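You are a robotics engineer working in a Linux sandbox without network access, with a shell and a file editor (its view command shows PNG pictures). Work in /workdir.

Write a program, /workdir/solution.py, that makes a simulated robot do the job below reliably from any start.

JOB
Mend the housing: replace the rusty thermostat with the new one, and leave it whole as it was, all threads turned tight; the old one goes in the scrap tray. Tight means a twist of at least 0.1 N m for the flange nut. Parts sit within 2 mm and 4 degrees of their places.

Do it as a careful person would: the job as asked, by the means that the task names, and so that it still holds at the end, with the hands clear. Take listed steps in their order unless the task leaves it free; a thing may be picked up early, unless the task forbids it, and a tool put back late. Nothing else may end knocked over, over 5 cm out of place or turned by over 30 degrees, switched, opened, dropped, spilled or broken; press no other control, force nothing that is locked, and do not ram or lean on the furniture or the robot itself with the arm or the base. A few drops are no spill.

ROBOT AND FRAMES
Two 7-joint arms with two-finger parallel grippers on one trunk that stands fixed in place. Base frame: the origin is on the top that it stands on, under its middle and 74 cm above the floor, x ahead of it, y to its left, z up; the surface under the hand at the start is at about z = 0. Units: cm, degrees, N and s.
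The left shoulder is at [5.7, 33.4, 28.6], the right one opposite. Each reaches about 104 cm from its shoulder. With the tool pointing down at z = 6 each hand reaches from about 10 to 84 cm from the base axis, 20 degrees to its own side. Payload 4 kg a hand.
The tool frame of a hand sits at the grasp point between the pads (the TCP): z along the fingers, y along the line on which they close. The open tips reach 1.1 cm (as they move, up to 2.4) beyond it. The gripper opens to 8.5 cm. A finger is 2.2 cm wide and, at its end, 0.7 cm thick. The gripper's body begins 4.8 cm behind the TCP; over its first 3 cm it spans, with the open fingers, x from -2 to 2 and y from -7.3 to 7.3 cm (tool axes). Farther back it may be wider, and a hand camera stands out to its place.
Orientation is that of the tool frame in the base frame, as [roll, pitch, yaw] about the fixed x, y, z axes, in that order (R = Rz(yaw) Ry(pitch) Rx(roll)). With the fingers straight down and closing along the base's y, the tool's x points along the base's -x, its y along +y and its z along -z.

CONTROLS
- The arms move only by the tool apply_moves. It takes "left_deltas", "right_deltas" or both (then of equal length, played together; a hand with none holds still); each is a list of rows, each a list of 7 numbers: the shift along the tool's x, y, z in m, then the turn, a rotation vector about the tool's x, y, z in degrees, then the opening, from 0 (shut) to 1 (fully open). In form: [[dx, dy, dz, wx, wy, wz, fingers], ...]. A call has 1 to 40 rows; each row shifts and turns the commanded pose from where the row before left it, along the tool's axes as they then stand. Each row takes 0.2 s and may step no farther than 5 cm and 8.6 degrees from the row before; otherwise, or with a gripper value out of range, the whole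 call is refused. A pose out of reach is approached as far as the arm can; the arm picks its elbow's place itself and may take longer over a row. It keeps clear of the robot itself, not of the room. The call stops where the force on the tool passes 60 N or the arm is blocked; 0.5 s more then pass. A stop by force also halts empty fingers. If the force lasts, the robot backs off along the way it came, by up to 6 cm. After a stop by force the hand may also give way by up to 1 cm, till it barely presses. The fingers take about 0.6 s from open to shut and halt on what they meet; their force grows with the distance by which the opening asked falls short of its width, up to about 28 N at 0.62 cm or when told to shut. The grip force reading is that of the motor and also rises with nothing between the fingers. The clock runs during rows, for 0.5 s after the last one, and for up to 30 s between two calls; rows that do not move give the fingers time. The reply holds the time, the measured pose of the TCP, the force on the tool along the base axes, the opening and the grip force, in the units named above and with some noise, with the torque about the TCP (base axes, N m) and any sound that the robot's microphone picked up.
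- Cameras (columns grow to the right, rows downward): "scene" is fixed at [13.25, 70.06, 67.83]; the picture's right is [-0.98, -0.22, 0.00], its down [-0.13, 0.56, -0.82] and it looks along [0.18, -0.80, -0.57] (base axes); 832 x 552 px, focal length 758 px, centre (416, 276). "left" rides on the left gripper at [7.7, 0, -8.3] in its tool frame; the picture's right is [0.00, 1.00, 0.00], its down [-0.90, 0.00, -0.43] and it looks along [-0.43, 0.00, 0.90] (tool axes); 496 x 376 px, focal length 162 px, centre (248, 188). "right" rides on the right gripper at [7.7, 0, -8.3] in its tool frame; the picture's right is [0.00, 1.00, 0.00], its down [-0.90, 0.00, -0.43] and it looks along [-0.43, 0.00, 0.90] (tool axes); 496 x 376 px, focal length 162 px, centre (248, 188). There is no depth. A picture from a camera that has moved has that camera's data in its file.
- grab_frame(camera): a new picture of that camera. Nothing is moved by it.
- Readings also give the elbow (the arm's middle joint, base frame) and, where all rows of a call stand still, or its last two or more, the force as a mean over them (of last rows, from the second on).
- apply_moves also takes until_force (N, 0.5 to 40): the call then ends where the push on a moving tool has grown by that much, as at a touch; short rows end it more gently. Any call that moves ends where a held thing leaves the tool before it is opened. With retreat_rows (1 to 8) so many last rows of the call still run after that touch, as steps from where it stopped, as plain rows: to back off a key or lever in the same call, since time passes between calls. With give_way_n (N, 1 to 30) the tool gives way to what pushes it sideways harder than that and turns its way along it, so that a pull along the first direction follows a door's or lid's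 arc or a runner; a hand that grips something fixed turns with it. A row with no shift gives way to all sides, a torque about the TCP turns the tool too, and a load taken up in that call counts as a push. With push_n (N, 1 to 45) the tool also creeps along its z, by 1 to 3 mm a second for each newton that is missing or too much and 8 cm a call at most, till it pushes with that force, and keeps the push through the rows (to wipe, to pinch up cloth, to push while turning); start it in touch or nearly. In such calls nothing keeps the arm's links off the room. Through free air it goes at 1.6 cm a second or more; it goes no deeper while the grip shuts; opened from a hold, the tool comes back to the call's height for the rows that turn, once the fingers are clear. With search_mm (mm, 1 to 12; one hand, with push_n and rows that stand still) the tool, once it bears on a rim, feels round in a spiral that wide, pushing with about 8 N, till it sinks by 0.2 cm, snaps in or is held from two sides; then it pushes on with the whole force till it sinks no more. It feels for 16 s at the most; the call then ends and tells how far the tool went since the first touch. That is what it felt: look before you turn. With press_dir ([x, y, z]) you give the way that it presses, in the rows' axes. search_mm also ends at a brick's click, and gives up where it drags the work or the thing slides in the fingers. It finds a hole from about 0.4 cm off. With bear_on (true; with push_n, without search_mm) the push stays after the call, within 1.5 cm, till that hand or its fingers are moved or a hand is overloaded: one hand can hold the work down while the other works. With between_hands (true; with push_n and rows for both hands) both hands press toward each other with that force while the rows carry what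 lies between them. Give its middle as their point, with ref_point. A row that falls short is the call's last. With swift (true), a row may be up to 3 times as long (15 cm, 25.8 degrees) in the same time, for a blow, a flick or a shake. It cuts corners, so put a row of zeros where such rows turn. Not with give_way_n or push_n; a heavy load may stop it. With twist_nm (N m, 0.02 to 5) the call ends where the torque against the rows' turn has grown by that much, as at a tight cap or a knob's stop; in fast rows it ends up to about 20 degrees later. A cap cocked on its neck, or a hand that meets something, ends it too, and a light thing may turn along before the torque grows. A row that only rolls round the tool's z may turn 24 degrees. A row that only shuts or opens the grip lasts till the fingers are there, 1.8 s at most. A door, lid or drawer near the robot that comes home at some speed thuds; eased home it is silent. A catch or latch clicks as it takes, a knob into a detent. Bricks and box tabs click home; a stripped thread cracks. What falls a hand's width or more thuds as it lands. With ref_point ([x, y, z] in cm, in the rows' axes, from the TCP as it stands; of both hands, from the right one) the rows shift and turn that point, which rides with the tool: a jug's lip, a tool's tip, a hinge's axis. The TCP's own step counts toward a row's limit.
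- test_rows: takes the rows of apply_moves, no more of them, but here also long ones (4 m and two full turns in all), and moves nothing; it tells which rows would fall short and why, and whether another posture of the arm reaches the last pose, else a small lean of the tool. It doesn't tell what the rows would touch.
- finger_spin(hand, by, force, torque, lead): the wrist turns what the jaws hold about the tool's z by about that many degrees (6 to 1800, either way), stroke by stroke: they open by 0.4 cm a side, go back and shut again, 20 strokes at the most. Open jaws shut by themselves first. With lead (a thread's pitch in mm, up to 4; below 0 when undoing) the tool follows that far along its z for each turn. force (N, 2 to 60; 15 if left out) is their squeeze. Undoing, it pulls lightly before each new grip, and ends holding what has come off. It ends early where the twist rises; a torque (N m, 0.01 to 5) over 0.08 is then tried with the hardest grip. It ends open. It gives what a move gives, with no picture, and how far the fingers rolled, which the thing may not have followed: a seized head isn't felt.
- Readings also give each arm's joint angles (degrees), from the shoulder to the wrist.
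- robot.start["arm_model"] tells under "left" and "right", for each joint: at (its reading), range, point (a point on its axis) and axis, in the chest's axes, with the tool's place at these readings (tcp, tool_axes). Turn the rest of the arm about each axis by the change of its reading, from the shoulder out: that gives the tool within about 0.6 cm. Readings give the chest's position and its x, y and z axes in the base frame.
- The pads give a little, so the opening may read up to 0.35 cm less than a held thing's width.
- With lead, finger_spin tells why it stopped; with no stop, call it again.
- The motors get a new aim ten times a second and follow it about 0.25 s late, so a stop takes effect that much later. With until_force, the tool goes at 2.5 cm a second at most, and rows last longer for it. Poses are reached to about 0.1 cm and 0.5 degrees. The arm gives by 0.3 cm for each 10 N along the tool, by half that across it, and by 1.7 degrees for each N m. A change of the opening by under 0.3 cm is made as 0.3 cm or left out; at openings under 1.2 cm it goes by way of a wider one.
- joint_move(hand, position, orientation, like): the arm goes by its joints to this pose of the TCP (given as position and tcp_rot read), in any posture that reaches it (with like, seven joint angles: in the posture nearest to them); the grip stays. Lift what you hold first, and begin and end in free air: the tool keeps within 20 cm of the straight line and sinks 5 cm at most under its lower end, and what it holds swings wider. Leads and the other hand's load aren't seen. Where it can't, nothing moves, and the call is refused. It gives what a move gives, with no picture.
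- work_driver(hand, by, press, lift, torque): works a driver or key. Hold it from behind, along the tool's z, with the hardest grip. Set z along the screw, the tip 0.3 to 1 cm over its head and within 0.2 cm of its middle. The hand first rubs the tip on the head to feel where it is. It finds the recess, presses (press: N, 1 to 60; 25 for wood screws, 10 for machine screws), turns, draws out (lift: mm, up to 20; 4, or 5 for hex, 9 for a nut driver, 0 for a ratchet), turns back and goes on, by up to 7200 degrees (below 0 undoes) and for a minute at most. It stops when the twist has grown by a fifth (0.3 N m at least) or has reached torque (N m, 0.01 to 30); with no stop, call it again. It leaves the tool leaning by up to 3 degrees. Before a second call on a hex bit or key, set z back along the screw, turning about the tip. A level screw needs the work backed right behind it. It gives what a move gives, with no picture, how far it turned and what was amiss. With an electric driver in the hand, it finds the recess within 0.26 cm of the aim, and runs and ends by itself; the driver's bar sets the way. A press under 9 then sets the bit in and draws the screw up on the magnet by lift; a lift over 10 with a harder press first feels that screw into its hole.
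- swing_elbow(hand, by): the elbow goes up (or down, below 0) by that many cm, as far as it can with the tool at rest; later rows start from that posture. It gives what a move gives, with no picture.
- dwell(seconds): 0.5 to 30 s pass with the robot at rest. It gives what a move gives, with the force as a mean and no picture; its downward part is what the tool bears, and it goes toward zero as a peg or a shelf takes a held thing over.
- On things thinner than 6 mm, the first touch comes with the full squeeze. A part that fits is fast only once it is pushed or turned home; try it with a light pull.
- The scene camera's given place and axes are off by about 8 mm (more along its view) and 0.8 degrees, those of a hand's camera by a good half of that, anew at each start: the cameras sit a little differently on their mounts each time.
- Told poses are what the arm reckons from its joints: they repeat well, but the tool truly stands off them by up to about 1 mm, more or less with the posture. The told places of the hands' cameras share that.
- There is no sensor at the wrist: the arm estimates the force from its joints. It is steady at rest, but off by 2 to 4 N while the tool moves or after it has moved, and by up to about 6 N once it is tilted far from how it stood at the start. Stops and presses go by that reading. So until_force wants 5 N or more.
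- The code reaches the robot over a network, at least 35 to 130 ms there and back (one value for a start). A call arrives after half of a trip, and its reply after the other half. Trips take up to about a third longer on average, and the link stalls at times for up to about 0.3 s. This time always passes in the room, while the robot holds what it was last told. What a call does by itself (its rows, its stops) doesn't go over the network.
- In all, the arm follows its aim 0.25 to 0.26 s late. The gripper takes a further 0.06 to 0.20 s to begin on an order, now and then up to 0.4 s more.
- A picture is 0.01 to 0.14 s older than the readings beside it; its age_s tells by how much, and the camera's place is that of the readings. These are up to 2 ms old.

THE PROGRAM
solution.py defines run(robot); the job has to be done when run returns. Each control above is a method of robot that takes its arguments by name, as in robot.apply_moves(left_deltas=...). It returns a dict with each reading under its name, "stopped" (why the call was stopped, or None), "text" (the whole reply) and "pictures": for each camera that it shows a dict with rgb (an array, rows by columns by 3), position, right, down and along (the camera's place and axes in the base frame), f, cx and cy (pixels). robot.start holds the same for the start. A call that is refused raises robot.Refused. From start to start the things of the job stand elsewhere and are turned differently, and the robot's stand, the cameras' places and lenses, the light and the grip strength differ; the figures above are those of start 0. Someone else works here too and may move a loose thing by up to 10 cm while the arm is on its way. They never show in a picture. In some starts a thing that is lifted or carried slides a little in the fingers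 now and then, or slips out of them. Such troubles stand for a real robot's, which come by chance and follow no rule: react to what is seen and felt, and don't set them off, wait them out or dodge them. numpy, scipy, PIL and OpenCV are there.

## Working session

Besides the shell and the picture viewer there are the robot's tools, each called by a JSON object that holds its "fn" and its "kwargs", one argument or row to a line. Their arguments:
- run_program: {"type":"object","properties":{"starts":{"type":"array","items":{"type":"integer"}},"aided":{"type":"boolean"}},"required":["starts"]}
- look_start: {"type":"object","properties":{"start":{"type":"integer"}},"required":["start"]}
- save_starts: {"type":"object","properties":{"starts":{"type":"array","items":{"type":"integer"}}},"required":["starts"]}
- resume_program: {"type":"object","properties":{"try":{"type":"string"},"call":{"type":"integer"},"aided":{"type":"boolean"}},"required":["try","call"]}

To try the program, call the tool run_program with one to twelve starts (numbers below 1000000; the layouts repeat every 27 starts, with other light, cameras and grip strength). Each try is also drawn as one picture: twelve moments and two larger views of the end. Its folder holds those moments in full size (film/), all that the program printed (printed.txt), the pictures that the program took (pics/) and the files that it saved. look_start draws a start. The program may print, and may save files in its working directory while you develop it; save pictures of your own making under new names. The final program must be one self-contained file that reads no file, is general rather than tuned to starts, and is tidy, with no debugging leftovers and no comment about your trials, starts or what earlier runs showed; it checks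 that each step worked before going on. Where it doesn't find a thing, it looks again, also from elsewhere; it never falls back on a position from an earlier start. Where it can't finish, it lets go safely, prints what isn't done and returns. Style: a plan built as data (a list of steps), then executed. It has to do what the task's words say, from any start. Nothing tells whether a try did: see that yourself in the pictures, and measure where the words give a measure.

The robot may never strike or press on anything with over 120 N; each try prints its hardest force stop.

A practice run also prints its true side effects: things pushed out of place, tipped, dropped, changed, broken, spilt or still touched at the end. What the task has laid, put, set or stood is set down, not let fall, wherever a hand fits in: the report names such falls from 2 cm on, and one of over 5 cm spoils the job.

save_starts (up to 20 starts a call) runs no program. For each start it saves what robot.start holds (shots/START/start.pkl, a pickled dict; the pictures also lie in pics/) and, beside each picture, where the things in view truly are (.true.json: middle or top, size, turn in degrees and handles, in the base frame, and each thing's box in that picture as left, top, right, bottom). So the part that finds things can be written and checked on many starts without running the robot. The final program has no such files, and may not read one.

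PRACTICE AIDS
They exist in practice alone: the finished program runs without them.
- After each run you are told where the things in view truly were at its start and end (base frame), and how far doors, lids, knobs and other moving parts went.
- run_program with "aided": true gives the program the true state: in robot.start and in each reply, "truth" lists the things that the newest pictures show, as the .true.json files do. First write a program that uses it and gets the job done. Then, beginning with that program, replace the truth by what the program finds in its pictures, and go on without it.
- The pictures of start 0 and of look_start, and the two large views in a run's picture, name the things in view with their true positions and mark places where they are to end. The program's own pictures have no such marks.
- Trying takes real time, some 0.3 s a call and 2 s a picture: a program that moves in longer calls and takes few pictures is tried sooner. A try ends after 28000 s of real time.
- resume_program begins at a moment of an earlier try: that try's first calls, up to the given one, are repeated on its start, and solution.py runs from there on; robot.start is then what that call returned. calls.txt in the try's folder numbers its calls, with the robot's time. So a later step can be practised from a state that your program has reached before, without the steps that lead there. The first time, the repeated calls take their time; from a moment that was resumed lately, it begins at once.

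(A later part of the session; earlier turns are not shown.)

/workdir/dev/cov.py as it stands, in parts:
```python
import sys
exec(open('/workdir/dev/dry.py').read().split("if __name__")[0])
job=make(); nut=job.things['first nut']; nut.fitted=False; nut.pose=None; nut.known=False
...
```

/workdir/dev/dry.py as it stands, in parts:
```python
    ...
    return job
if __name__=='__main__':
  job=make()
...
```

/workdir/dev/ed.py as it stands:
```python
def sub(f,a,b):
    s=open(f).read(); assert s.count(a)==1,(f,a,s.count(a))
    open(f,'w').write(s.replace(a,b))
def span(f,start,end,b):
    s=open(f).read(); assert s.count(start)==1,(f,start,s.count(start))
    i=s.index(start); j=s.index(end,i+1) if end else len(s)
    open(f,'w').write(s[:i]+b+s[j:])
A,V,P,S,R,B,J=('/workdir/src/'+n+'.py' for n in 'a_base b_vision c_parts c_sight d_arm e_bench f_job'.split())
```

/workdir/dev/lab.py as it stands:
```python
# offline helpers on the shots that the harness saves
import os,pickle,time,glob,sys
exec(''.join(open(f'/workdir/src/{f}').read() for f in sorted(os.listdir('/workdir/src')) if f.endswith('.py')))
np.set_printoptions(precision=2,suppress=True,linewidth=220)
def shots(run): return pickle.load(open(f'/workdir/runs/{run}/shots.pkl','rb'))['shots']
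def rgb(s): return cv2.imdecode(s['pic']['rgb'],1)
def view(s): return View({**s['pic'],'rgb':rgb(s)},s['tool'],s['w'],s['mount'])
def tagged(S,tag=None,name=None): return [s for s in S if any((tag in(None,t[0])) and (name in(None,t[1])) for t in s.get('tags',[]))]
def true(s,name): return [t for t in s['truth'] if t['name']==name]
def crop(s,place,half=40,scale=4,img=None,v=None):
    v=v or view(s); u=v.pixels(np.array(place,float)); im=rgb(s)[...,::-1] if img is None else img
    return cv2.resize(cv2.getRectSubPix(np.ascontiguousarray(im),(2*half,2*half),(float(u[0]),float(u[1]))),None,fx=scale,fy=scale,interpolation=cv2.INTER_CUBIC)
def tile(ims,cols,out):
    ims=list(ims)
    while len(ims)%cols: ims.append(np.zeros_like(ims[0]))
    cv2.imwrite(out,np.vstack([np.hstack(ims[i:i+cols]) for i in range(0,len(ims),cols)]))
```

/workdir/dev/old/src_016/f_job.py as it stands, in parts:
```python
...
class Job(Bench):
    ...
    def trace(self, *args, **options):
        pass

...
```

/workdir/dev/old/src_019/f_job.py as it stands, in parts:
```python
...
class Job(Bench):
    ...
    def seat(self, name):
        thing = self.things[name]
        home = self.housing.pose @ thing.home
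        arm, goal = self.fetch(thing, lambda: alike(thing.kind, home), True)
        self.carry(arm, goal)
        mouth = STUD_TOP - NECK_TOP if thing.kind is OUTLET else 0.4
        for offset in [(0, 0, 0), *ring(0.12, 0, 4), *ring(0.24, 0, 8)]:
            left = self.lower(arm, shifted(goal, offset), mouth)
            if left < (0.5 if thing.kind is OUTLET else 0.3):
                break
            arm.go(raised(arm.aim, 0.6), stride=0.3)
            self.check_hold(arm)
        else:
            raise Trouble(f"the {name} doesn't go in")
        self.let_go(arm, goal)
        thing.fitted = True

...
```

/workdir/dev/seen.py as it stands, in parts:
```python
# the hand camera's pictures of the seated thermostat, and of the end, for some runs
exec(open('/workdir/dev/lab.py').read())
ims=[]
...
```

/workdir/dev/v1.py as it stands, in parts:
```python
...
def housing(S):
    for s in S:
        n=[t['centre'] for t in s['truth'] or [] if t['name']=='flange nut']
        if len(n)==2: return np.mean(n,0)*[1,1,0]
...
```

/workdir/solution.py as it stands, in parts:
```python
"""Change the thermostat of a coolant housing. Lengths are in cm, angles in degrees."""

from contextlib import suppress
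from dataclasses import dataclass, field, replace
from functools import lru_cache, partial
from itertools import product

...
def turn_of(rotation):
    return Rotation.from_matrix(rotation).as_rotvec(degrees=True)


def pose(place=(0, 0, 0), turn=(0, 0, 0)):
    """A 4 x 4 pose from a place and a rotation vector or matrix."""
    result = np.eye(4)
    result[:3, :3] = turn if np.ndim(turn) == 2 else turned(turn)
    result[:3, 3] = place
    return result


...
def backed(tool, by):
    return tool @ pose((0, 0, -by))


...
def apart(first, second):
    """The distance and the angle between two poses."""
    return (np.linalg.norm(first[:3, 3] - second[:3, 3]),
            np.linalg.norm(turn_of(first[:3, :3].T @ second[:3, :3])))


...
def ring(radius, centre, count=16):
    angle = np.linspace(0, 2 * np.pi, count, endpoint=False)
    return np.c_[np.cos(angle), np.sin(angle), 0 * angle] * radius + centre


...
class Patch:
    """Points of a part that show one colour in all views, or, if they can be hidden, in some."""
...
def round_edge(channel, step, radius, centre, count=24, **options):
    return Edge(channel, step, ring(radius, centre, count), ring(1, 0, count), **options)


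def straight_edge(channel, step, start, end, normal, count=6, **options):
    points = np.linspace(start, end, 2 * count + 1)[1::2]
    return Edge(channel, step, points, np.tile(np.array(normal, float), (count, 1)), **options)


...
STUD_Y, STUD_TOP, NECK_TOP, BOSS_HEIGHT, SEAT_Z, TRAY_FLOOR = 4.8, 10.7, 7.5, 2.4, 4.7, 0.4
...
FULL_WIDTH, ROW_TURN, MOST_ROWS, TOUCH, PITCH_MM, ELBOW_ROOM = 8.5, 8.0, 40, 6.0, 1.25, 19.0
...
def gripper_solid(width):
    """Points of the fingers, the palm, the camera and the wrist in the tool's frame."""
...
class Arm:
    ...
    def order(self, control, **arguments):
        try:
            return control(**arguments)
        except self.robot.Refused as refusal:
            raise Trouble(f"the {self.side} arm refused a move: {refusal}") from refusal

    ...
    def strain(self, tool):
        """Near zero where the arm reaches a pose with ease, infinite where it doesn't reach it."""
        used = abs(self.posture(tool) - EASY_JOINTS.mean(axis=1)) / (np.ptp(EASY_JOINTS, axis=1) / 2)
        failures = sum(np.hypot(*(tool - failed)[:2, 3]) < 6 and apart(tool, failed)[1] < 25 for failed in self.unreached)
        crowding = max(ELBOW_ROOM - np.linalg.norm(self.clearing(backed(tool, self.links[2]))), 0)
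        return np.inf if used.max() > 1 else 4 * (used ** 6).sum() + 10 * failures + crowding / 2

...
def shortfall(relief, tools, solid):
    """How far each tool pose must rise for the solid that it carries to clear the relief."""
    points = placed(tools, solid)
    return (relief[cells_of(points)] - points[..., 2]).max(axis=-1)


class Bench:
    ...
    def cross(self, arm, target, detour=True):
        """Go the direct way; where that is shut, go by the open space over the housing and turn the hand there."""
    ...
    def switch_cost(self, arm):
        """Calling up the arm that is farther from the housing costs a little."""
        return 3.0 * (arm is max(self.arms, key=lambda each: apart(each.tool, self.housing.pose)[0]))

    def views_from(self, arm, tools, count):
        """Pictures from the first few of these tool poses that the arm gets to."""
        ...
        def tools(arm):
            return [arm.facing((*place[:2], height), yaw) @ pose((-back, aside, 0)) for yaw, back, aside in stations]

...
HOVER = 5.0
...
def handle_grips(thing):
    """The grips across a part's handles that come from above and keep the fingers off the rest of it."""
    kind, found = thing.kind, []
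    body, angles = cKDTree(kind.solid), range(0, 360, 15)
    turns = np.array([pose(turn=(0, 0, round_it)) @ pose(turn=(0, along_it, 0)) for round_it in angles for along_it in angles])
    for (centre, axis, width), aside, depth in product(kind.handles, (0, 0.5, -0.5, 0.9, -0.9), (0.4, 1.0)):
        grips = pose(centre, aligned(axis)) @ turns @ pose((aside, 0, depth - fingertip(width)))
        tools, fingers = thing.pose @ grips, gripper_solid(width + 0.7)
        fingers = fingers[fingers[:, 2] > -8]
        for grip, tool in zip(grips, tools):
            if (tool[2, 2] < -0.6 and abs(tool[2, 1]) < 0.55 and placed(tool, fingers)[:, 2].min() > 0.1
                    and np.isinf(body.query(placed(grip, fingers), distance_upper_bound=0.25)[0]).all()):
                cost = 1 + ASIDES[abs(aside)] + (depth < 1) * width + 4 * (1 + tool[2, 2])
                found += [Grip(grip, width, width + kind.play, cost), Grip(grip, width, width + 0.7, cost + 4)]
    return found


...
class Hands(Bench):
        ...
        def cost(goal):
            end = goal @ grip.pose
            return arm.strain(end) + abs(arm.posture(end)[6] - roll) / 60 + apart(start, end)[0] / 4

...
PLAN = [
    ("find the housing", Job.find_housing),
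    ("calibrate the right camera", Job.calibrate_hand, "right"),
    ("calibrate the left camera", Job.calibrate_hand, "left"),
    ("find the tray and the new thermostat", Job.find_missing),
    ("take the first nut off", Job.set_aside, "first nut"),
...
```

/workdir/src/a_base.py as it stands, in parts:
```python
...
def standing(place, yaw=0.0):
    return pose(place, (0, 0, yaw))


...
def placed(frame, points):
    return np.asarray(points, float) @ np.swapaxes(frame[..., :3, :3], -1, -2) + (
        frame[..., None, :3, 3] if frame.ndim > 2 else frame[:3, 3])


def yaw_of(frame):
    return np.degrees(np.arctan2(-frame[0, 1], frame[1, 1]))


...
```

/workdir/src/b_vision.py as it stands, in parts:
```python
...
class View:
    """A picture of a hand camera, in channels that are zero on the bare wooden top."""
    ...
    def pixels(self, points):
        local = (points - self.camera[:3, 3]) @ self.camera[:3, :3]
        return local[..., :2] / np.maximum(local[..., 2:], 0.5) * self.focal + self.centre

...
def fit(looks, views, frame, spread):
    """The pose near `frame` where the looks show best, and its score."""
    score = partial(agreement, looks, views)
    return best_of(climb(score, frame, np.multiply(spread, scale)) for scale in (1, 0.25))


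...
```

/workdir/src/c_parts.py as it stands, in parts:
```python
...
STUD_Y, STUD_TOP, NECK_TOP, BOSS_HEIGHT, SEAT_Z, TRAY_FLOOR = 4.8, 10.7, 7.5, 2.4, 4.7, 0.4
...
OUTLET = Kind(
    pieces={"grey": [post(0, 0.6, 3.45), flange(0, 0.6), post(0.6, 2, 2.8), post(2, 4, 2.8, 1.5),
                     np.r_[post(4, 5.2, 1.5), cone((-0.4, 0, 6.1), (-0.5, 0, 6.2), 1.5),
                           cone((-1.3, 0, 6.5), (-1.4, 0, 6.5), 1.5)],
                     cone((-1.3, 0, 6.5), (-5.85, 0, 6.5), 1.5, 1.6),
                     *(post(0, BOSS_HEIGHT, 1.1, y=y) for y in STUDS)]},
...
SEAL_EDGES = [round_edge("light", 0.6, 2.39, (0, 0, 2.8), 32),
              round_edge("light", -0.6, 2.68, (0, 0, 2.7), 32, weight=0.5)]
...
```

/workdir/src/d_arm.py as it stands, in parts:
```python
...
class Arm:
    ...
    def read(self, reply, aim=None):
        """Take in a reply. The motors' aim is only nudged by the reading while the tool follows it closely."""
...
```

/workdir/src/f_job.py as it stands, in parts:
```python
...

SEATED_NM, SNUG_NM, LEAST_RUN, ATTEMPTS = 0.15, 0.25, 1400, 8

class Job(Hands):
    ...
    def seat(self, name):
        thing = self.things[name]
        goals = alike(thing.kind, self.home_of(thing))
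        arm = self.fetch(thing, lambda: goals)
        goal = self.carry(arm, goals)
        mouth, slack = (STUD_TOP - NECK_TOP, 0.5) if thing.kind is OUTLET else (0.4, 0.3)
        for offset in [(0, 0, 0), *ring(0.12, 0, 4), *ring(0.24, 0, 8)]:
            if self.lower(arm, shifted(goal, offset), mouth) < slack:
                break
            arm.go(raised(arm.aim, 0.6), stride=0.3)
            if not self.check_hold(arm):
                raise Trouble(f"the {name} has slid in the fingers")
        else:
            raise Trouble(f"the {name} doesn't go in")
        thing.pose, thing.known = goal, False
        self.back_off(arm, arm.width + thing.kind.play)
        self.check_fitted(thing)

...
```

View /workdir/dev/out/nutchk.png

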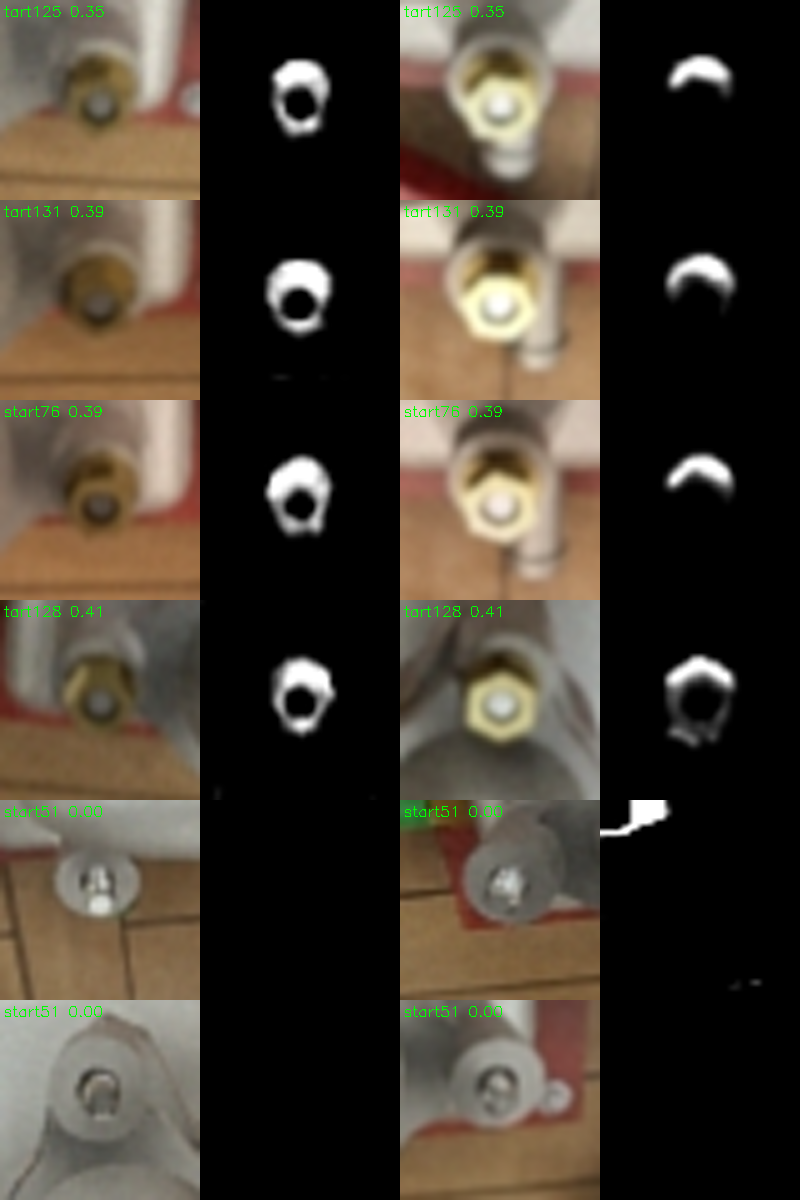

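```bash
cd /workdir && cat > /tmp/e11.py <<'EOF'
exec(open('/workdir/dev/ed.py').read())
sub(J,"mouth, slack = (STUD_TOP - NECK_TOP, 0.5) if thing.kind is OUTLET else (0.4, 0.3)","mouth = STUD_TOP - NECK_TOP if thing.kind is OUTLET else 0.4")
sub(J,"mouth) < slack:","mouth) < SEAT_SLACK:")
sub(J,"SEATED_NM, SNUG_NM, LEAST_RUN, ATTEMPTS = 0.15, 0.25, 1400, 8","""SEATED_NM, SNUG_NM = 0.15, 0.25
LEAST_RUN = 1400  # a nut that stops after less turning than this isn't down
SEAT_SLACK = 0.5  # a part that stops no higher than this over its seat settles into it
ATTEMPTS = 8""")
EOF
python3 /tmp/e11.py; cat src/*.py | grep -v '^ *self\.trace(' > /tmp/clean.py; awk 'length>120 {print FILENAME": "FNR": "length": "$0}' src/*.py | grep -v 'self.trace' | cut -c1-190; python3 -m pyflakes /tmp/clean.py 2>&1 | head; grep -n trace /tmp/clean.py
```

```text
src/c_parts.py: 34: 124:     sides = [straight_edge(channel, step, start, end, np.cross(end - start, (0, 0, 1)) / np.linalg.norm(end - start), count)
src/c_parts.py: 123: 121:     looks=[round_edge("brass", 0.7, 0.75, (0, 0, 0.55), 12, reach=0.6), Patch("brass", ring(0.35, (0, 0, 0.55), 6), 0.5),
src/c_parts.py: 146: 128:                           *(dark_ring(0.2, (0, y, z), (0, 0, up), 3) for y in STUDS for z, up in ((0, -1), (BOSS_HEIGHT, 1)))]),
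src/d_arm.py: 86: 122:         failures = sum(np.hypot(*(tool - failed)[:2, 3]) < 6 and apart(tool, failed)[1] < 25 for failed in self.unreached)
src/d_arm.py: 110: 121:         rows = max(1.1 * apart(start, end)[0] / stride, (abs(sweep - roll) + np.linalg.norm(lean)) / (ROW_TURN - 0.2), 1)
src/d_arm.py: 128: 122:             rows = np.c_[changes[:, :3, 3] / 100, turn_of(changes[:, :3, :3]), [self.opening / FULL_WIDTH] * len(changes)]
src/d_arm.py: 129: 121:             self.read(self.order(self.robot.apply_moves, **{f"{self.side}_deltas": rows.tolist()}, **options), steps[-1])
src/e_bench.py: 9: 123: CALIBRATION_VIEWS = [(0, 30, 0), (-9, 20, 0), (0, 20, 0), (9, 20, 0), (0, 20, 45), (0, 20, 90), (0, 20, -45), (0, 20, -90)]
src/e_bench.py: 46: 122:         """Whatever was never seen as bare top, nor is known, counts as a heap: steep near the work, sheer far from it."""
src/e_bench.py: 168: 126:         arm = min(self.arms, key=lambda each: self.switch_cost(each) + sum(min(each.strain(tool), 6) for tool in tools(each)))
src/f_job.py: 33: 127:     turns = np.array([pose(turn=(0, 0, round_it)) @ pose(turn=(0, along_it, 0)) for round_it in angles for along_it in angles])
src/f_job.py: 81: 121:         return shortfall(relief, np.array([backed(tool, by) for by in (0, 2, HOVER)]), gripper_solid(opening)).max() <= 0
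python3.13: No module named pyflakes
```

View /workdir/runs/034_start120/film.png

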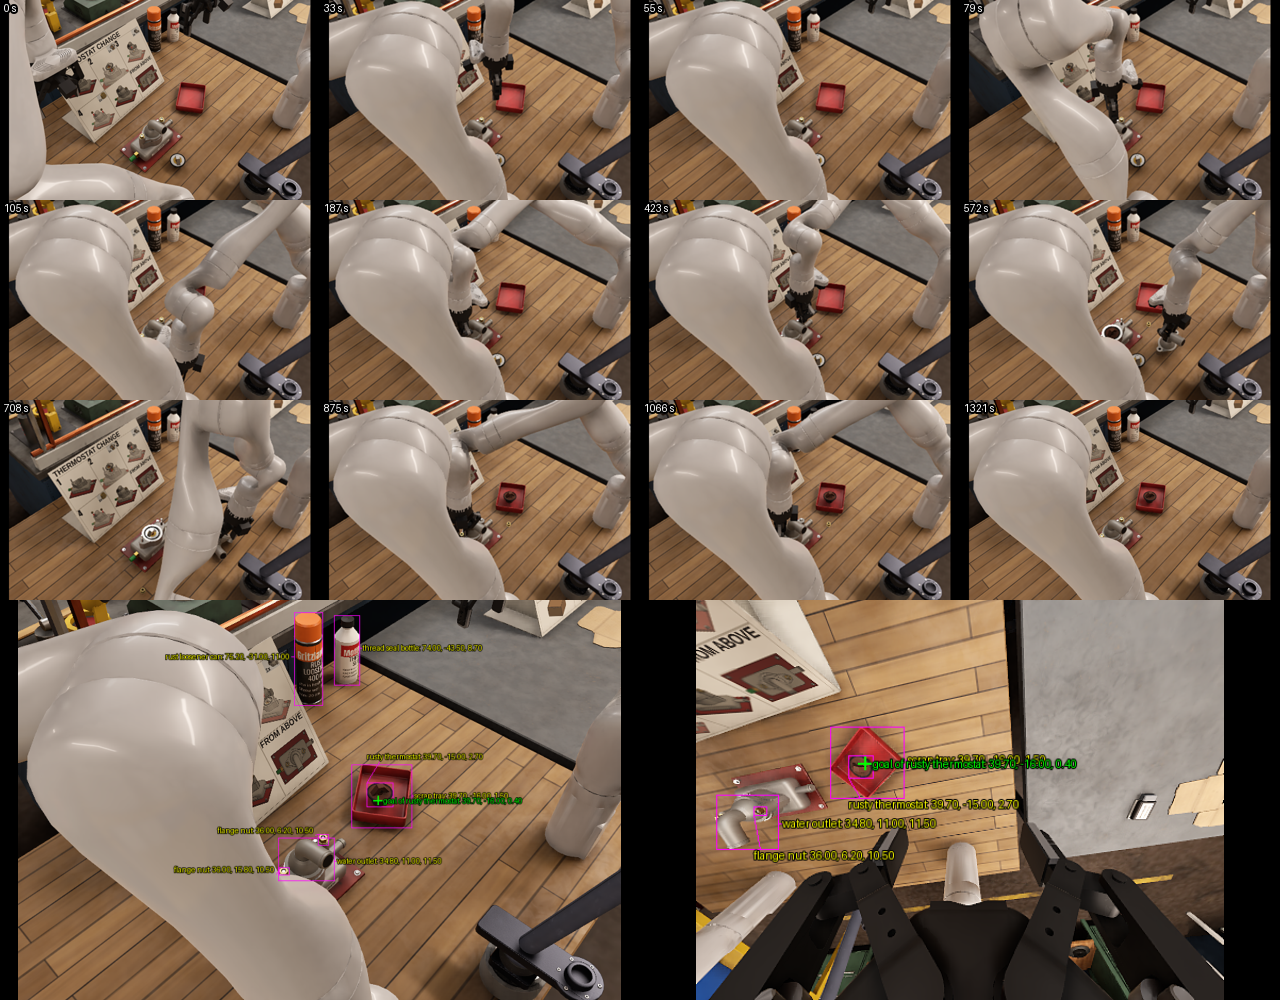

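```bash
cd /workdir && cat > /tmp/e12.py <<'EOF'
exec(open('/workdir/dev/ed.py').read())
sub(P,'''    sides = [straight_edge(channel, step, start, end, np.cross(end - start, (0, 0, 1)) / np.linalg.norm(end - start), count)
             for start, end in zip(corners, np.roll(corners, -1, axis=0))]
''','''    sides = [straight_edge(channel, step, a, b, np.cross(b - a, (0, 0, 1)) / np.linalg.norm(b - a), count)
             for a, b in zip(corners, np.roll(corners, -1, axis=0))]
''')
sub(P,'''12, reach=0.6), Patch("brass", ring(0.35, (0, 0, 0.55), 6), 0.5),
           round_edge(''','''12, reach=0.6),
           Patch("brass", ring(0.35, (0, 0, 0.55), 6), 0.5), round_edge(''')
sub(P,'''3) for y in STUDS for z, up in ((0, -1), (BOSS_HEIGHT, 1)))]),''','''3)
                            for y in STUDS for z, up in ((0, -1), (BOSS_HEIGHT, 1)))]),''')
sub(R,'''< 25 for failed in self.unreached)''','''< 25
                       for failed in self.unreached)''')
sub(R,'''        rows = max(1.1 * apart(start, end)[0] / stride, (abs(sweep - roll) + np.linalg.norm(lean)) / (ROW_TURN - 0.2), 1)
''','''        angle = abs(sweep - roll) + np.linalg.norm(lean)
        rows = max(1.1 * apart(start, end)[0] / stride, angle / (ROW_TURN - 0.2), 1)
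''')
sub(R,'''            rows = np.c_[changes[:, :3, 3] / 100, turn_of(changes[:, :3, :3]), [self.opening / FULL_WIDTH] * len(changes)]
            self.read(self.order(self.robot.apply_moves, **{f"{self.side}_deltas": rows.tolist()}, **options), steps[-1])
''','''            fingers = [self.opening / FULL_WIDTH] * len(changes)
            rows = np.c_[changes[:, :3, 3] / 100, turn_of(changes[:, :3, :3]), fingers].tolist()
            self.read(self.order(self.robot.apply_moves, **{f"{self.side}_deltas": rows}, **options), steps[-1])
''')
sub(B,'''CALIBRATION_VIEWS = [(0, 30, 0), (-9, 20, 0), (0, 20, 0), (9, 20, 0), (0, 20, 45), (0, 20, 90), (0, 20, -45), (0, 20, -90)]
LOOKOUTS = [(-4, 0), (-8, 18), (-8, -18), (6, 26), (6, -26), (10, 0), (-16, 0)]
''','''CALIBRATION_VIEWS = [(0, 30, 0), (-9, 20, 0), (0, 20, 0), (9, 20, 0),  # aside, height and yaw, from the housing
                     (0, 20, 45), (0, 20, 90), (0, 20, -45), (0, 20, -90)]
LOOKOUTS = [(-4, 0), (-8, 18), (-8, -18), (6, 26), (6, -26), (10, 0), (-16, 0)]  # x and y, from the housing
''')
sub(B,'''"""Whatever was never seen as bare top, nor is known, counts as a heap: steep near the work, sheer far from it."""''',
'''"""What is neither known nor seen as bare top counts as a heap: steep near the work, sheer far from it."""''')
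sub(B,'''        arm = min(self.arms, key=lambda each: self.switch_cost(each) + sum(min(each.strain(tool), 6) for tool in tools(each)))
        return self.views_from(arm, tools(arm), count)
''','''        def cost(arm):
            return self.switch_cost(arm) + sum(min(arm.strain(tool), 6) for tool in tools(arm))

        best = min(self.arms, key=cost)
        return self.views_from(best, tools(best), count)
''')
sub(J,'''    body, angles = cKDTree(kind.solid), range(0, 360, 15)
    turns = np.array([pose(turn=(0, 0, round_it)) @ pose(turn=(0, along_it, 0)) for round_it in angles for along_it in angles])
''','''    body, angles = cKDTree(kind.solid), product(range(0, 360, 15), repeat=2)
    turns = np.array([pose(turn=(0, 0, yaw)) @ pose(turn=(0, pitch, 0)) for yaw, pitch in angles])
''')
sub(J,'''        return shortfall(relief, np.array([backed(tool, by) for by in (0, 2, HOVER)]), gripper_solid(opening)).max() <= 0
''','''        approach = np.array([backed(tool, by) for by in (0, 2, HOVER)])
        return shortfall(relief, approach, gripper_solid(opening)).max() <= 0
''')
sub(A,'''"""Change the thermostat of a coolant housing. Lengths are in cm, angles in degrees."""''',
'''"""Change the thermostat of a coolant housing.

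The steps are listed in PLAN at the end of the file. Things are found by fitting models of them to the pictures of
the hand cameras, and a height map of the bench keeps the hands off everything else. A step that fails its check
is done again from empty hands. Lengths are in cm, angles in degrees.
"""''')
EOF
python3 /tmp/e12.py && cat > dev/final.sh <<'EOF'
#!/bin/bash
cd /workdir; cat src/*.py | grep -v '^ *self\.trace(' > solution.py; python3 -c "import ast;ast.parse(open('solution.py').read())" && wc -l solution.py
EOF
chmod +x dev/final.sh && dev/final.sh && awk 'length>120' solution.py; python3 dev/dry.py | tail -2
cat > /tmp/unused.py <<'EOF'
import ast,re,collections
src=open('/workdir/solution.py').read(); t=ast.parse(src)
words=collections.Counter(re.findall(r'[A-Za-z_]\w*',src))
for n in ast.walk(t):
    if isinstance(n,(ast.FunctionDef,ast.ClassDef)) and words[n.name]<2 and not n.name.startswith('__'): print('unused def',n.name)
    if isinstance(n,ast.alias) and words[(n.asname or n.name).split('.')[-1]]<2: print('unused import',n.name)
    if isinstance(n,ast.FunctionDef):
        st={x.id for x in ast.walk(n) if isinstance(x,ast.Name) and isinstance(x.ctx,ast.Store)}|{a.arg for a in n.args.args}
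        ld={x.id for x in ast.walk(n) if isinstance(x,ast.Name) and isinstance(x.ctx,ast.Load)}
        for v in st-ld-{'_','self'}: print('unused local',n.name,v)
for n in t.body:
    if isinstance(n,ast.Assign):
        for x in ast.walk(n):
            if isinstance(x,ast.Name) and isinstance(x.ctx,ast.Store) and words[x.id]<2: print('unused const',x.id)
EOF
python3 /tmp/unused.py; grep -n -i -E 'trace|open\(|pickle|truth|debug|trial|start [0-9]' solution.py; grep -n '#' solution.py | cut -c1-150
```

```text
1530 solution.py
outlet tilt 0 yaw 200 1448 grips 0.7    chose {'starts': 2004, 'cost': np.float64(1.6004184634833538), 'grip': (3.1, np.float64(180.0), np.float64(0.0))}
       2.6
unused local shown slack
unused local __call__ slack
25:# ---------------------------------------------------------------- geometry
109:# ---------------------------------------------------------------- pictures
305:# ---------------------------------------------------------------- the parts
345:    pieces: dict                                    # convex bodies, by their colour
346:    looks: list = field(default_factory=list)       # what shows when it stands upright
347:    least: float = 0.6                              # the agreement of these looks that counts as seen
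348:    turn_looks: list = field(default_factory=list)  # what shows the turn of a round part
349:    home_looks: list = field(default_factory=list)  # what shows when it sits in the housing
350:    period: float = 360.0                           # the turn after which it looks the same
351:    marks: np.ndarray = None                        # dark points, with the ways that they face
352:    grip_height: float = 0.0                        # the TCP's height and the width for a grip from above
354:    play: float = 0.0                               # how much wider the fingers open to take it
355:    handles: tuple = ()                             # centre, axis and width of round stretches to hold it by
406:            "rubber": [post(7.0, NECK_TOP, 1.8)],  # the bore, which is as dark as a seal
486:# ---------------------------------------------------------------- parts in pictures
644:# ---------------------------------------------------------------- the arms
815:# ---------------------------------------------------------------- the bench
820:SIDE_ROOM = 62.0  # how far to either side of the housing any part of a hand may go
821:CALIBRATION_VIEWS = [(0, 30, 0), (-9, 20, 0), (0, 20, 0), (9, 20, 0),  # aside, height and yaw, from the housing
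823:LOOKOUTS = [(-4, 0), (-8, 18), (-8, -18), (6, 26), (6, -26), (10, 0), (-16, 0)]  # x and y, from the housing
1129:# ---------------------------------------------------------------- taking and putting
1132:ASIDES = {0: 0, 0.5: 1, 0.9: 30}  # the cost of holding a part so far off the middle of the pads
1371:# ---------------------------------------------------------------- the job
1374:LEAST_RUN = 1400  # a nut that stops after less turning than this isn't down
1375:SEAT_SLACK = 0.5  # a part that stops no higher than this over its seat settles into it
```

{"fn": "run_program", "kwargs": {
  "starts": [132,133,134,135,136,137,138,139,140,141,142,143]
}}

```text
start 132: the program ran to its end; ended at 1138 s after 244 calls; force stops 0; side effects: none; picture: runs/037_start132/film.png
truly, at the start (base frame, cm): new thermostat middle [29.1, 15.2, 2.3], turned -126.0 degrees; water outlet middle [29.8, 1.0, 11.5], turned -90.0 degrees; flange nut middle [31.0, 5.8, 10.5], turned -90.0 degrees; flange nut middle [31.0, -3.8, 10.5], turned -90.0 degrees; scrap tray top [20.5, -18.3, 0.4], turned -50.0 degrees; leaflet middle [59.3, -4.8, 13.3], turned -84.0 degrees; scrap tray middle [20.5, -18.3, 1.5], turned -50.0 degrees; rust loosener can middle [70.2, -41.0, 11.0], turned -95.0 degrees
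truly, at the end (base frame, cm): water outlet middle [29.8, 1.0, 11.5], turned -90.0 degrees; flange nut middle [31.0, 5.8, 10.5], turned -81.0 degrees; flange nut middle [31.0, -3.8, 10.5], turned -38.0 degrees; rusty thermostat middle [20.7, -17.9, 2.7], turned -111.0 degrees; scrap tray top [20.5, -18.3, 0.4], turned -50.0 degrees; rust loosener can middle [70.2, -41.0, 11.0], turned -95.0 degrees; thread seal bottle middle [69.0, -53.5, 8.7], turned -81.0 degrees

start 133: the program ran to its end; ended at 1160 s after 253 calls; force stops 0; side effects: none; picture: runs/037_start133/film.png
truly, at the start (base frame, cm): new thermostat middle [24.6, 15.9, 2.3], turned -135.0 degrees; water outlet middle [29.8, 1.0, 11.5], turned -90.0 degrees; flange nut middle [31.0, 5.8, 10.5], turned -90.0 degrees; flange nut middle [31.0, -3.8, 10.5], turned -90.0 degrees; scrap tray top [19.9, -20.2, 0.4], turned -113.0 degrees; leaflet middle [53.3, 7.8, 13.3], turned -81.0 degrees
truly, at the end (base frame, cm): water outlet middle [29.8, 1.0, 11.5], turned -90.0 degrees; flange nut middle [31.0, 5.8, 10.5], turned -55.0 degrees; flange nut middle [31.0, -3.8, 10.5], turned 21.0 degrees; rusty thermostat middle [19.9, -19.8, 2.7], turned -114.0 degrees; scrap tray top [19.9, -20.2, 0.4], turned -113.0 degrees; rust loosener can middle [70.2, -41.0, 11.0], turned -95.0 degrees; thread seal bottle middle [69.0, -53.5, 8.7], turned -81.0 degrees

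start 134: the program ran to its end; ended at 1117 s after 239 calls; force stops 0; side effects: none; picture: runs/037_start134/film.png
truly, at the start (base frame, cm): new thermostat middle [22.4, 0.8, 2.3], turned 98.0 degrees; water outlet middle [34.8, 6.0, 11.5], turned -90.0 degrees; flange nut middle [36.0, 10.8, 10.5], turned -90.0 degrees; flange nut middle [36.0, 1.2, 10.5], turned -90.0 degrees; scrap tray top [41.3, -15.9, 0.4], turned -93.0 degrees; scrap tray middle [41.3, -15.9, 1.5], turned -93.0 degrees; leaflet middle [53.1, 17.3, 13.3], turned -84.0 degrees; rust loosener can middle [75.2, -36.0, 11.0], turned -95.0 degrees
truly, at the end (base frame, cm): water outlet middle [34.8, 6.0, 11.5], turned -90.0 degrees; flange nut middle [36.0, 10.8, 10.5], turned -22.0 degrees; flange nut middle [36.0, 1.2, 10.5], turned -6.0 degrees; rusty thermostat middle [41.6, -15.5, 2.7], turned -108.0 degrees; scrap tray top [41.3, -15.9, 0.4], turned -93.0 degrees; scrap tray middle [41.3, -15.9, 1.5], turned -93.0 degrees

start 135: the program ran to its end; ended at 1134 s after 244 calls; force stops 0; side effects: none; picture: runs/037_start135/film.png
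truly, at the start (base frame, cm): new thermostat middle [21.8, 13.7, 2.3], turned 158.0 degrees; water outlet middle [34.8, 6.0, 11.5], turned -90.0 degrees; flange nut middle [36.0, 10.8, 10.5], turned -90.0 degrees; flange nut middle [36.0, 1.2, 10.5], turned -90.0 degrees; scrap tray top [20.0, -13.0, 0.4], turned -105.0 degrees
truly, at the end (base frame, cm): new thermostat middle [36.0, 6.0, 7.0], turned 90.0 degrees; water outlet middle [34.9, 6.0, 11.5], turned -90.0 degrees; flange nut middle [36.0, 10.8, 10.5], turned -23.0 degrees; flange nut middle [36.0, 1.2, 10.5], turned -40.0 degrees; rusty thermostat middle [20.6, -12.5, 2.7], turned -120.0 degrees; scrap tray top [20.0, -13.0, 0.4], turned -105.0 degrees; rust loosener can middle [75.2, -36.0, 11.0], turned -95.0 degrees; thread seal bottle middle [74.0, -48.5, 8.7], turned -81.0 degrees

start 136: the program ran to its end; ended at 1150 s after 256 calls; force stops 0; side effects: none; picture: runs/037_start136/film.png
truly, at the start (base frame, cm): new thermostat middle [22.9, 22.5, 2.3], turned 118.0 degrees; water outlet middle [29.8, 11.0, 11.5], turned -90.0 degrees; flange nut middle [31.0, 15.8, 10.5], turned -90.0 degrees; flange nut middle [31.0, 6.2, 10.5], turned -90.0 degrees; scrap tray top [16.5, -6.2, 0.4], turned -62.0 degrees; leaflet middle [51.1, 6.5, 13.3], turned -95.0 degrees; scrap tray middle [16.5, -6.2, 1.5], turned -62.0 degrees
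truly, at the end (base frame, cm): new thermostat middle [31.0, 11.0, 7.0], turned 90.0 degrees; water outlet middle [29.8, 11.0, 11.5], turned -90.0 degrees; flange nut middle [31.0, 15.8, 10.5], turned -54.0 degrees; flange nut middle [31.0, 6.2, 10.5], turned -6.0 degrees; rusty thermostat middle [16.8, -5.9, 2.7], turned -76.0 degrees; scrap tray top [16.5, -6.2, 0.4], turned -62.0 degrees

start 137: the program ran to its end; ended at 1223 s after 293 calls; force stops 0; side effects: none; picture: runs/037_start137/film.png
truly, at the start (base frame, cm): new thermostat middle [14.3, 18.4, 2.3], turned 171.0 degrees; water outlet middle [24.8, 1.0, 11.5], turned -90.0 degrees; flange nut middle [26.0, 5.8, 10.5], turned -90.0 degrees; flange nut middle [26.0, -3.8, 10.5], turned -90.0 degrees; scrap tray top [22.4, -27.3, 0.4], turned -111.0 degrees; leaflet middle [52.0, 11.0, 13.3], turned -71.0 degrees; scrap tray middle [22.4, -27.3, 1.5], turned -111.0 degrees
truly, at the end (base frame, cm): new thermostat middle [26.0, 1.0, 7.0], turned 90.0 degrees; water outlet middle [24.8, 1.0, 11.5], turned -91.0 degrees; flange nut middle [26.0, 5.8, 10.5], turned -22.0 degrees; flange nut middle [26.0, -3.8, 10.5], turned -37.0 degrees; rusty thermostat middle [22.6, -27.0, 2.7], turned -112.0 degrees; scrap tray top [22.4, -27.3, 0.4], turned -111.0 degrees; rust loosener can middle [65.2, -41.0, 11.0], turned -95.0 degrees; thread seal bottle middle [64.0, -53.5, 8.7], turned -81.0 degrees; scrap tray middle [22.4, -27.3, 1.5], turned -111.0 degrees
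To put the rusty thermostat in the tray: the rusty thermostat slipped out.
To put the rusty thermostat in the tray: the rusty thermostat slipped out.
To put the outlet back: the outlet slipped out.

start 138: the program ran to its end; ended at 1294 s after 350 calls; force stops 0; side effects: none; picture: runs/037_start138/film.png
truly, at the start (base frame, cm): new thermostat middle [13.8, 24.1, 2.3], turned 107.0 degrees; water outlet middle [34.8, 6.0, 11.5], turned -90.0 degrees; flange nut middle [36.0, 10.8, 10.5], turned -90.0 degrees; flange nut middle [36.0, 1.2, 10.5], turned -90.0 degrees; scrap tray top [20.6, -17.3, 0.4], turned -57.0 degrees; leaflet middle [59.4, 6.5, 13.3], turned -99.0 degrees; scrap tray middle [20.6, -17.3, 1.5], turned -57.0 degrees
truly, at the end (base frame, cm): new thermostat middle [36.1, 6.0, 7.0], turned 90.0 degrees; water outlet middle [34.8, 6.1, 11.5], turned -90.0 degrees; flange nut middle [36.0, 10.8, 10.5], turned -22.0 degrees; flange nut middle [36.0, 1.2, 10.5], turned 25.0 degrees; rusty thermostat middle [21.0, -16.6, 2.7], turned -119.0 degrees; scrap tray top [20.6, -17.3, 0.4], turned -57.0 degrees; rust loosener can middle [75.2, -36.0, 11.0], turned -95.0 degrees; thread seal bottle middle [74.0, -48.5, 8.7], turned -81.0 degrees
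To take the second nut off: the second nut slipped out.
To seat the new thermostat: the new thermostat slipped out.
To seat the new thermostat: the new thermostat slipped out.

start 139: the program ran to its end; ended at 1123 s after 239 calls; force stops 0; side effects: none; picture: runs/037_start139/film.png
truly, at the start (base frame, cm): new thermostat middle [29.6, 13.2, 2.3], turned 149.0 degrees; water outlet middle [34.8, -4.0, 11.5], turned -90.0 degrees; flange nut middle [36.0, 0.8, 10.5], turned -90.0 degrees; flange nut middle [36.0, -8.8, 10.5], turned -90.0 degrees; scrap tray top [19.7, 0.3, 0.4], turned 97.0 degrees; leaflet middle [64.1, 0.0, 13.3], turned -96.0 degrees
truly, at the end (base frame, cm): new thermostat middle [36.0, -3.9, 7.0], turned 90.0 degrees; water outlet middle [34.8, -3.9, 11.5], turned -90.0 degrees; flange nut middle [36.0, 0.8, 10.5], turned -51.0 degrees; flange nut middle [36.0, -8.8, 10.5], turned -39.0 degrees; rusty thermostat middle [20.0, 0.0, 2.7], turned -68.0 degrees; scrap tray top [19.7, 0.3, 0.4], turned 97.0 degrees; rust loosener can middle [75.2, -46.0, 11.0], turned -95.0 degrees

start 140: the program ran to its end; ended at 1140 s after 254 calls; force stops 0; side effects: none; picture: runs/037_start140/film.png
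truly, at the start (base frame, cm): new thermostat middle [23.5, 21.6, 2.3], turned -115.0 degrees; water outlet middle [29.8, 11.0, 11.5], turned -90.0 degrees; flange nut middle [31.0, 15.8, 10.5], turned -90.0 degrees; flange nut middle [31.0, 6.2, 10.5], turned -90.0 degrees; scrap tray top [15.7, 4.2, 0.4], turned 142.0 degrees; leaflet middle [60.5, 10.6, 13.3], turned -76.0 degrees
truly, at the end (base frame, cm): new thermostat middle [31.0, 11.0, 7.0], turned -90.0 degrees; water outlet middle [29.8, 11.1, 11.5], turned -90.0 degrees; flange nut middle [31.0, 15.8, 10.5], turned 69.0 degrees; flange nut middle [31.0, 6.2, 10.5], turned -9.0 degrees; rusty thermostat middle [15.8, 3.9, 2.7], turned -68.0 degrees; scrap tray top [15.7, 4.2, 0.4], turned 142.0 degrees

start 141: the program ran to its end; ended at 1146 s after 248 calls; force stops 0; side effects: none; picture: runs/037_start141/film.png
truly, at the start (base frame, cm): new thermostat middle [27.6, 16.7, 2.3], turned -65.0 degrees; water outlet middle [34.8, 1.0, 11.5], turned -90.0 degrees; flange nut middle [36.0, 5.8, 10.5], turned -90.0 degrees; flange nut middle [36.0, -3.8, 10.5], turned -90.0 degrees; scrap tray top [25.2, -12.8, 0.4], turned -74.0 degrees; leaflet middle [55.6, -12.7, 13.3], turned -96.0 degrees; scrap tray middle [25.2, -12.8, 1.5], turned -74.0 degrees
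truly, at the end (base frame, cm): new thermostat middle [36.0, 1.1, 7.0], turned -90.0 degrees; water outlet middle [34.9, 1.0, 11.5], turned -90.0 degrees; flange nut middle [36.0, 5.8, 10.5], turned 32.0 degrees; flange nut middle [36.0, -3.8, 10.5], turned -72.0 degrees; rusty thermostat middle [25.0, -12.6, 2.7], turned -89.0 degrees; scrap tray top [25.2, -12.8, 0.4], turned -74.0 degrees; rust loosener can middle [75.2, -41.0, 11.0], turned -95.0 degrees
To take the first nut off: the first nut slipped out.

start 142: the program ran to its end; ended at 1107 s after 240 calls; force stops 0; side effects: none; picture: runs/037_start142/film.png
truly, at the start (base frame, cm): new thermostat middle [30.4, 31.2, 2.3], turned -151.0 degrees; water outlet middle [29.8, 11.0, 11.5], turned -90.0 degrees; flange nut middle [31.0, 15.8, 10.5], turned -90.0 degrees; flange nut middle [31.0, 6.2, 10.5], turned -90.0 degrees; scrap tray top [36.0, -9.9, 0.4], turned -127.0 degrees; scrap tray middle [36.0, -9.9, 1.5], turned -127.0 degrees; leaflet middle [59.2, 17.7, 13.3], turned -88.0 degrees; rust loosener can middle [70.2, -31.0, 11.0], turned -95.0 degrees
truly, at the end (base frame, cm): new thermostat middle [31.0, 11.0, 7.0], turned -90.0 degrees; water outlet middle [29.8, 11.0, 11.5], turned -90.0 degrees; flange nut middle [31.0, 15.8, 10.5], turned -49.0 degrees; flange nut middle [31.0, 6.2, 10.5], turned -35.0 degrees; rusty thermostat middle [36.0, -9.4, 2.7], turned -112.0 degrees; scrap tray top [36.0, -9.9, 0.4], turned -127.0 degrees; scrap tray middle [36.0, -9.9, 1.5], turned -127.0 degrees

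start 143: the program ran to its end; ended at 1232 s after 351 calls; force stops 0; side effects: none; picture: runs/037_start143/film.png
truly, at the start (base frame, cm): new thermostat middle [45.7, 20.6, 2.3], turned 33.0 degrees; water outlet middle [34.8, 11.0, 11.5], turned -90.0 degrees; flange nut middle [36.0, 15.8, 10.5], turned -90.0 degrees; flange nut middle [36.0, 6.2, 10.5], turned -90.0 degrees; scrap tray top [38.9, -15.2, 0.4], turned -86.0 degrees; leaflet middle [63.9, -2.1, 13.3], turned -90.0 degrees; scrap tray middle [38.9, -15.2, 1.5], turned -86.0 degrees
truly, at the end (base frame, cm): water outlet middle [34.8, 11.0, 11.5], turned -90.0 degrees; flange nut middle [36.0, 15.8, 10.5], turned 8.0 degrees; flange nut middle [36.0, 6.2, 10.5], turned -6.0 degrees; rusty thermostat middle [38.9, -14.4, 2.7], turned -116.0 degrees; scrap tray top [38.9, -15.2, 0.4], turned -86.0 degrees; scrap tray middle [38.9, -15.2, 1.5], turned -86.0 degrees; rust loosener can middle [75.2, -31.0, 11.0], turned -95.0 degrees
To seat the new thermostat: the new thermostat doesn't go in.
To screw the first nut on: the first nut isn't where it was.
```

```bash
cd /workdir; ls runs/037_start143/pics | head -6; ls runs/037_start143/pics | wc -l; cat runs/037_start143/pics/$(ls runs/037_start143/pics | grep json | sed -n 30p) | head -c 600; echo; sed -n 140,146p runs/037_start143/calls.txt; ls runs/037_start143 runs/037_start143/film
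```

```text
000_left.json
000_left.png
000_right.json
000_right.png
000_scene.json
000_scene.png
168
{"position": [39.94, 9.29, 25.85], "right": [-0.8663, -0.4996, -0.0026], "down": [-0.4529, 0.7832, 0.4262], "along": [-0.2108, 0.3704, -0.9046], "f": 162.0, "cx": 248.0, "cy": 188.0, "age_s": 0.074}
140 605.0 s grab_frame
141 605.8 s apply_moves
142 608.6 s apply_moves
143 609.9 s apply_moves
144 611.0 s apply_moves
145 612.3 s apply_moves
146 612.3 s grab_frame
runs/037_start143:
calls.txt
film
film.png
pics
printed.txt
solution.py

runs/037_start143/film:
00_0s.png
01_33s.png
02_51s.png
03_75s.png
04_95s.png
05_121s.png
06_317s.png
07_538s.png
08_631s.png
09_779s.png
10_991s.png
11_1232s.png
```

```bash
cd /workdir && cat > dev/seen2.py <<'EOF'
# the last picture of each clean run that shows a bright thermostat in the neck
exec(open('/workdir/dev/lab.py').read())
import json
CAM=pose((7.7,0,-8.3),Rotation.from_matrix(np.array([(0,1,0),(-.9,0,-.43),(-.43,0,.9)]).T).as_matrix())
def load(p):
    d=json.load(open(p)); d['rgb']=cv2.imread(p[:-5]+'.png')[...,::-1].astype(float); d['position']=np.array(d['position'])
    told=pose(d['position'],Rotation.from_matrix(np.array([d['right'],d['down'],d['along']]).T).as_matrix())
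    return d,told@np.linalg.inv(CAM)
if __name__=='__main__':
  ims=[]
  for r in sys.argv[2:]:
    run,x,y=r.split(':'); home=standing((float(x),float(y),SEAT_Z),90); best=None
    for p in sorted(glob.glob(f'/workdir/runs/{run}/pics/*.json'))[::-1]:
        if 'scene' in p or 'true' in p: continue
        d,tool=load(p)
        if np.hypot(*(tool-home)[:2,3])>1 or tool[2,3]>17: continue
        v=View(d,tool,8.5,np.zeros(6)); f,s=fit(SEAL_EDGES,[v],home,(.3,.3,.1,0,0,0))
        if s>0.7: best=p,v,f; break
    p,v,f=best; u=v.pixels(placed(f,(0,0,2.8)))
    im=cv2.resize(cv2.getRectSubPix(cv2.imread(p[:-5]+'.png'),(100,100),(float(u[0]),float(u[1]))),None,fx=2,fy=2,interpolation=cv2.INTER_CUBIC)
    cv2.putText(im,run[-3:],(3,16),0,0.6,(255,255,255),2); ims.append(im)
  tile(ims,6,sys.argv[1])
EOF
python3 dev/seen2.py dev/out/seen37.png 037_start132:31:1 037_start133:31:1 037_start134:36:6 037_start135:36:6 037_start136:31:11 037_start137:26:1 037_start138:36:6 037_start139:36:-4 037_start140:31:11 037_start141:36:1 037_start142:31:11 037_start143:36:11
cat > /tmp/v.py <<'EOF'
exec(open('/workdir/dev/seen2.py').read().split("if __name__")[0])
ims=[]
for p in sorted(glob.glob('/workdir/runs/037_start143/pics/*.json'))[42:68]:
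    d,tool=load(p); v=View(d,tool,1.2,np.zeros(6)); u=v.pixels(placed(tool,(0,0,3)))
    print(os.path.basename(p),tool[:3,3],round(yaw_of(tool)))
    im=cv2.resize(cv2.getRectSubPix(cv2.imread(p[:-5]+'.png'),(100,100),(float(u[0]),float(u[1]))),None,fx=2,fy=2,interpolation=cv2.INTER_CUBIC)
    cv2.putText(im,os.path.basename(p)[:-5],(3,16),0,0.5,(255,255,255),2); ims.append(im)
tile(ims,7,'/workdir/dev/out/h143.png')
EOF
python3 /tmp/v.py
```

```text
173_left.json [49.18 22.23  6.88] -150
180_left.json [49.11 22.2  10.62] -150
182_left.json [49.14 22.18 10.57] -152
189_left.json [36.18 11.2  14.37] 90
194_left.json [36.16 11.18 11.08] 90
199_left.json [36.26 11.21 11.05] 90
203_left.json [36.21 11.32 11.17] 90
207_left.json [36.07 11.27 11.18] 90
212_left.json [36.09 11.05 10.81] 90
216_left.json [36.42 11.12 11.22] 90
221_left.json [36.26 11.32 11.19] 90
225_left.json [36.21 11.37 11.65] 90
230_left.json [36.09 11.39 11.33] 90
234_left.json [35.87 11.28 11.3 ] 90
239_left.json [35.97 11.08 10.91] 90
244_left.json [36.24 10.98 10.94] 90
249_left.json [36.3  10.95 11.04] 90
252_left.json [49.17 26.23  6.24] 120
257_left.json [49.15 26.19 10.65] 120
259_left.json [49.34 26.38 10.6 ] 122
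266_left.json [36.13 11.18 14.31] 90
274_left.json [36.16 11.19 14.27] 99
276_left.json [36.17 11.21 14.26] -171
279_left.json [23.21  3.67 11.68] 151
285_left.json [36.16 11.14 18.65] 180
295_left.json [36.14 11.18 18.23] 99
```

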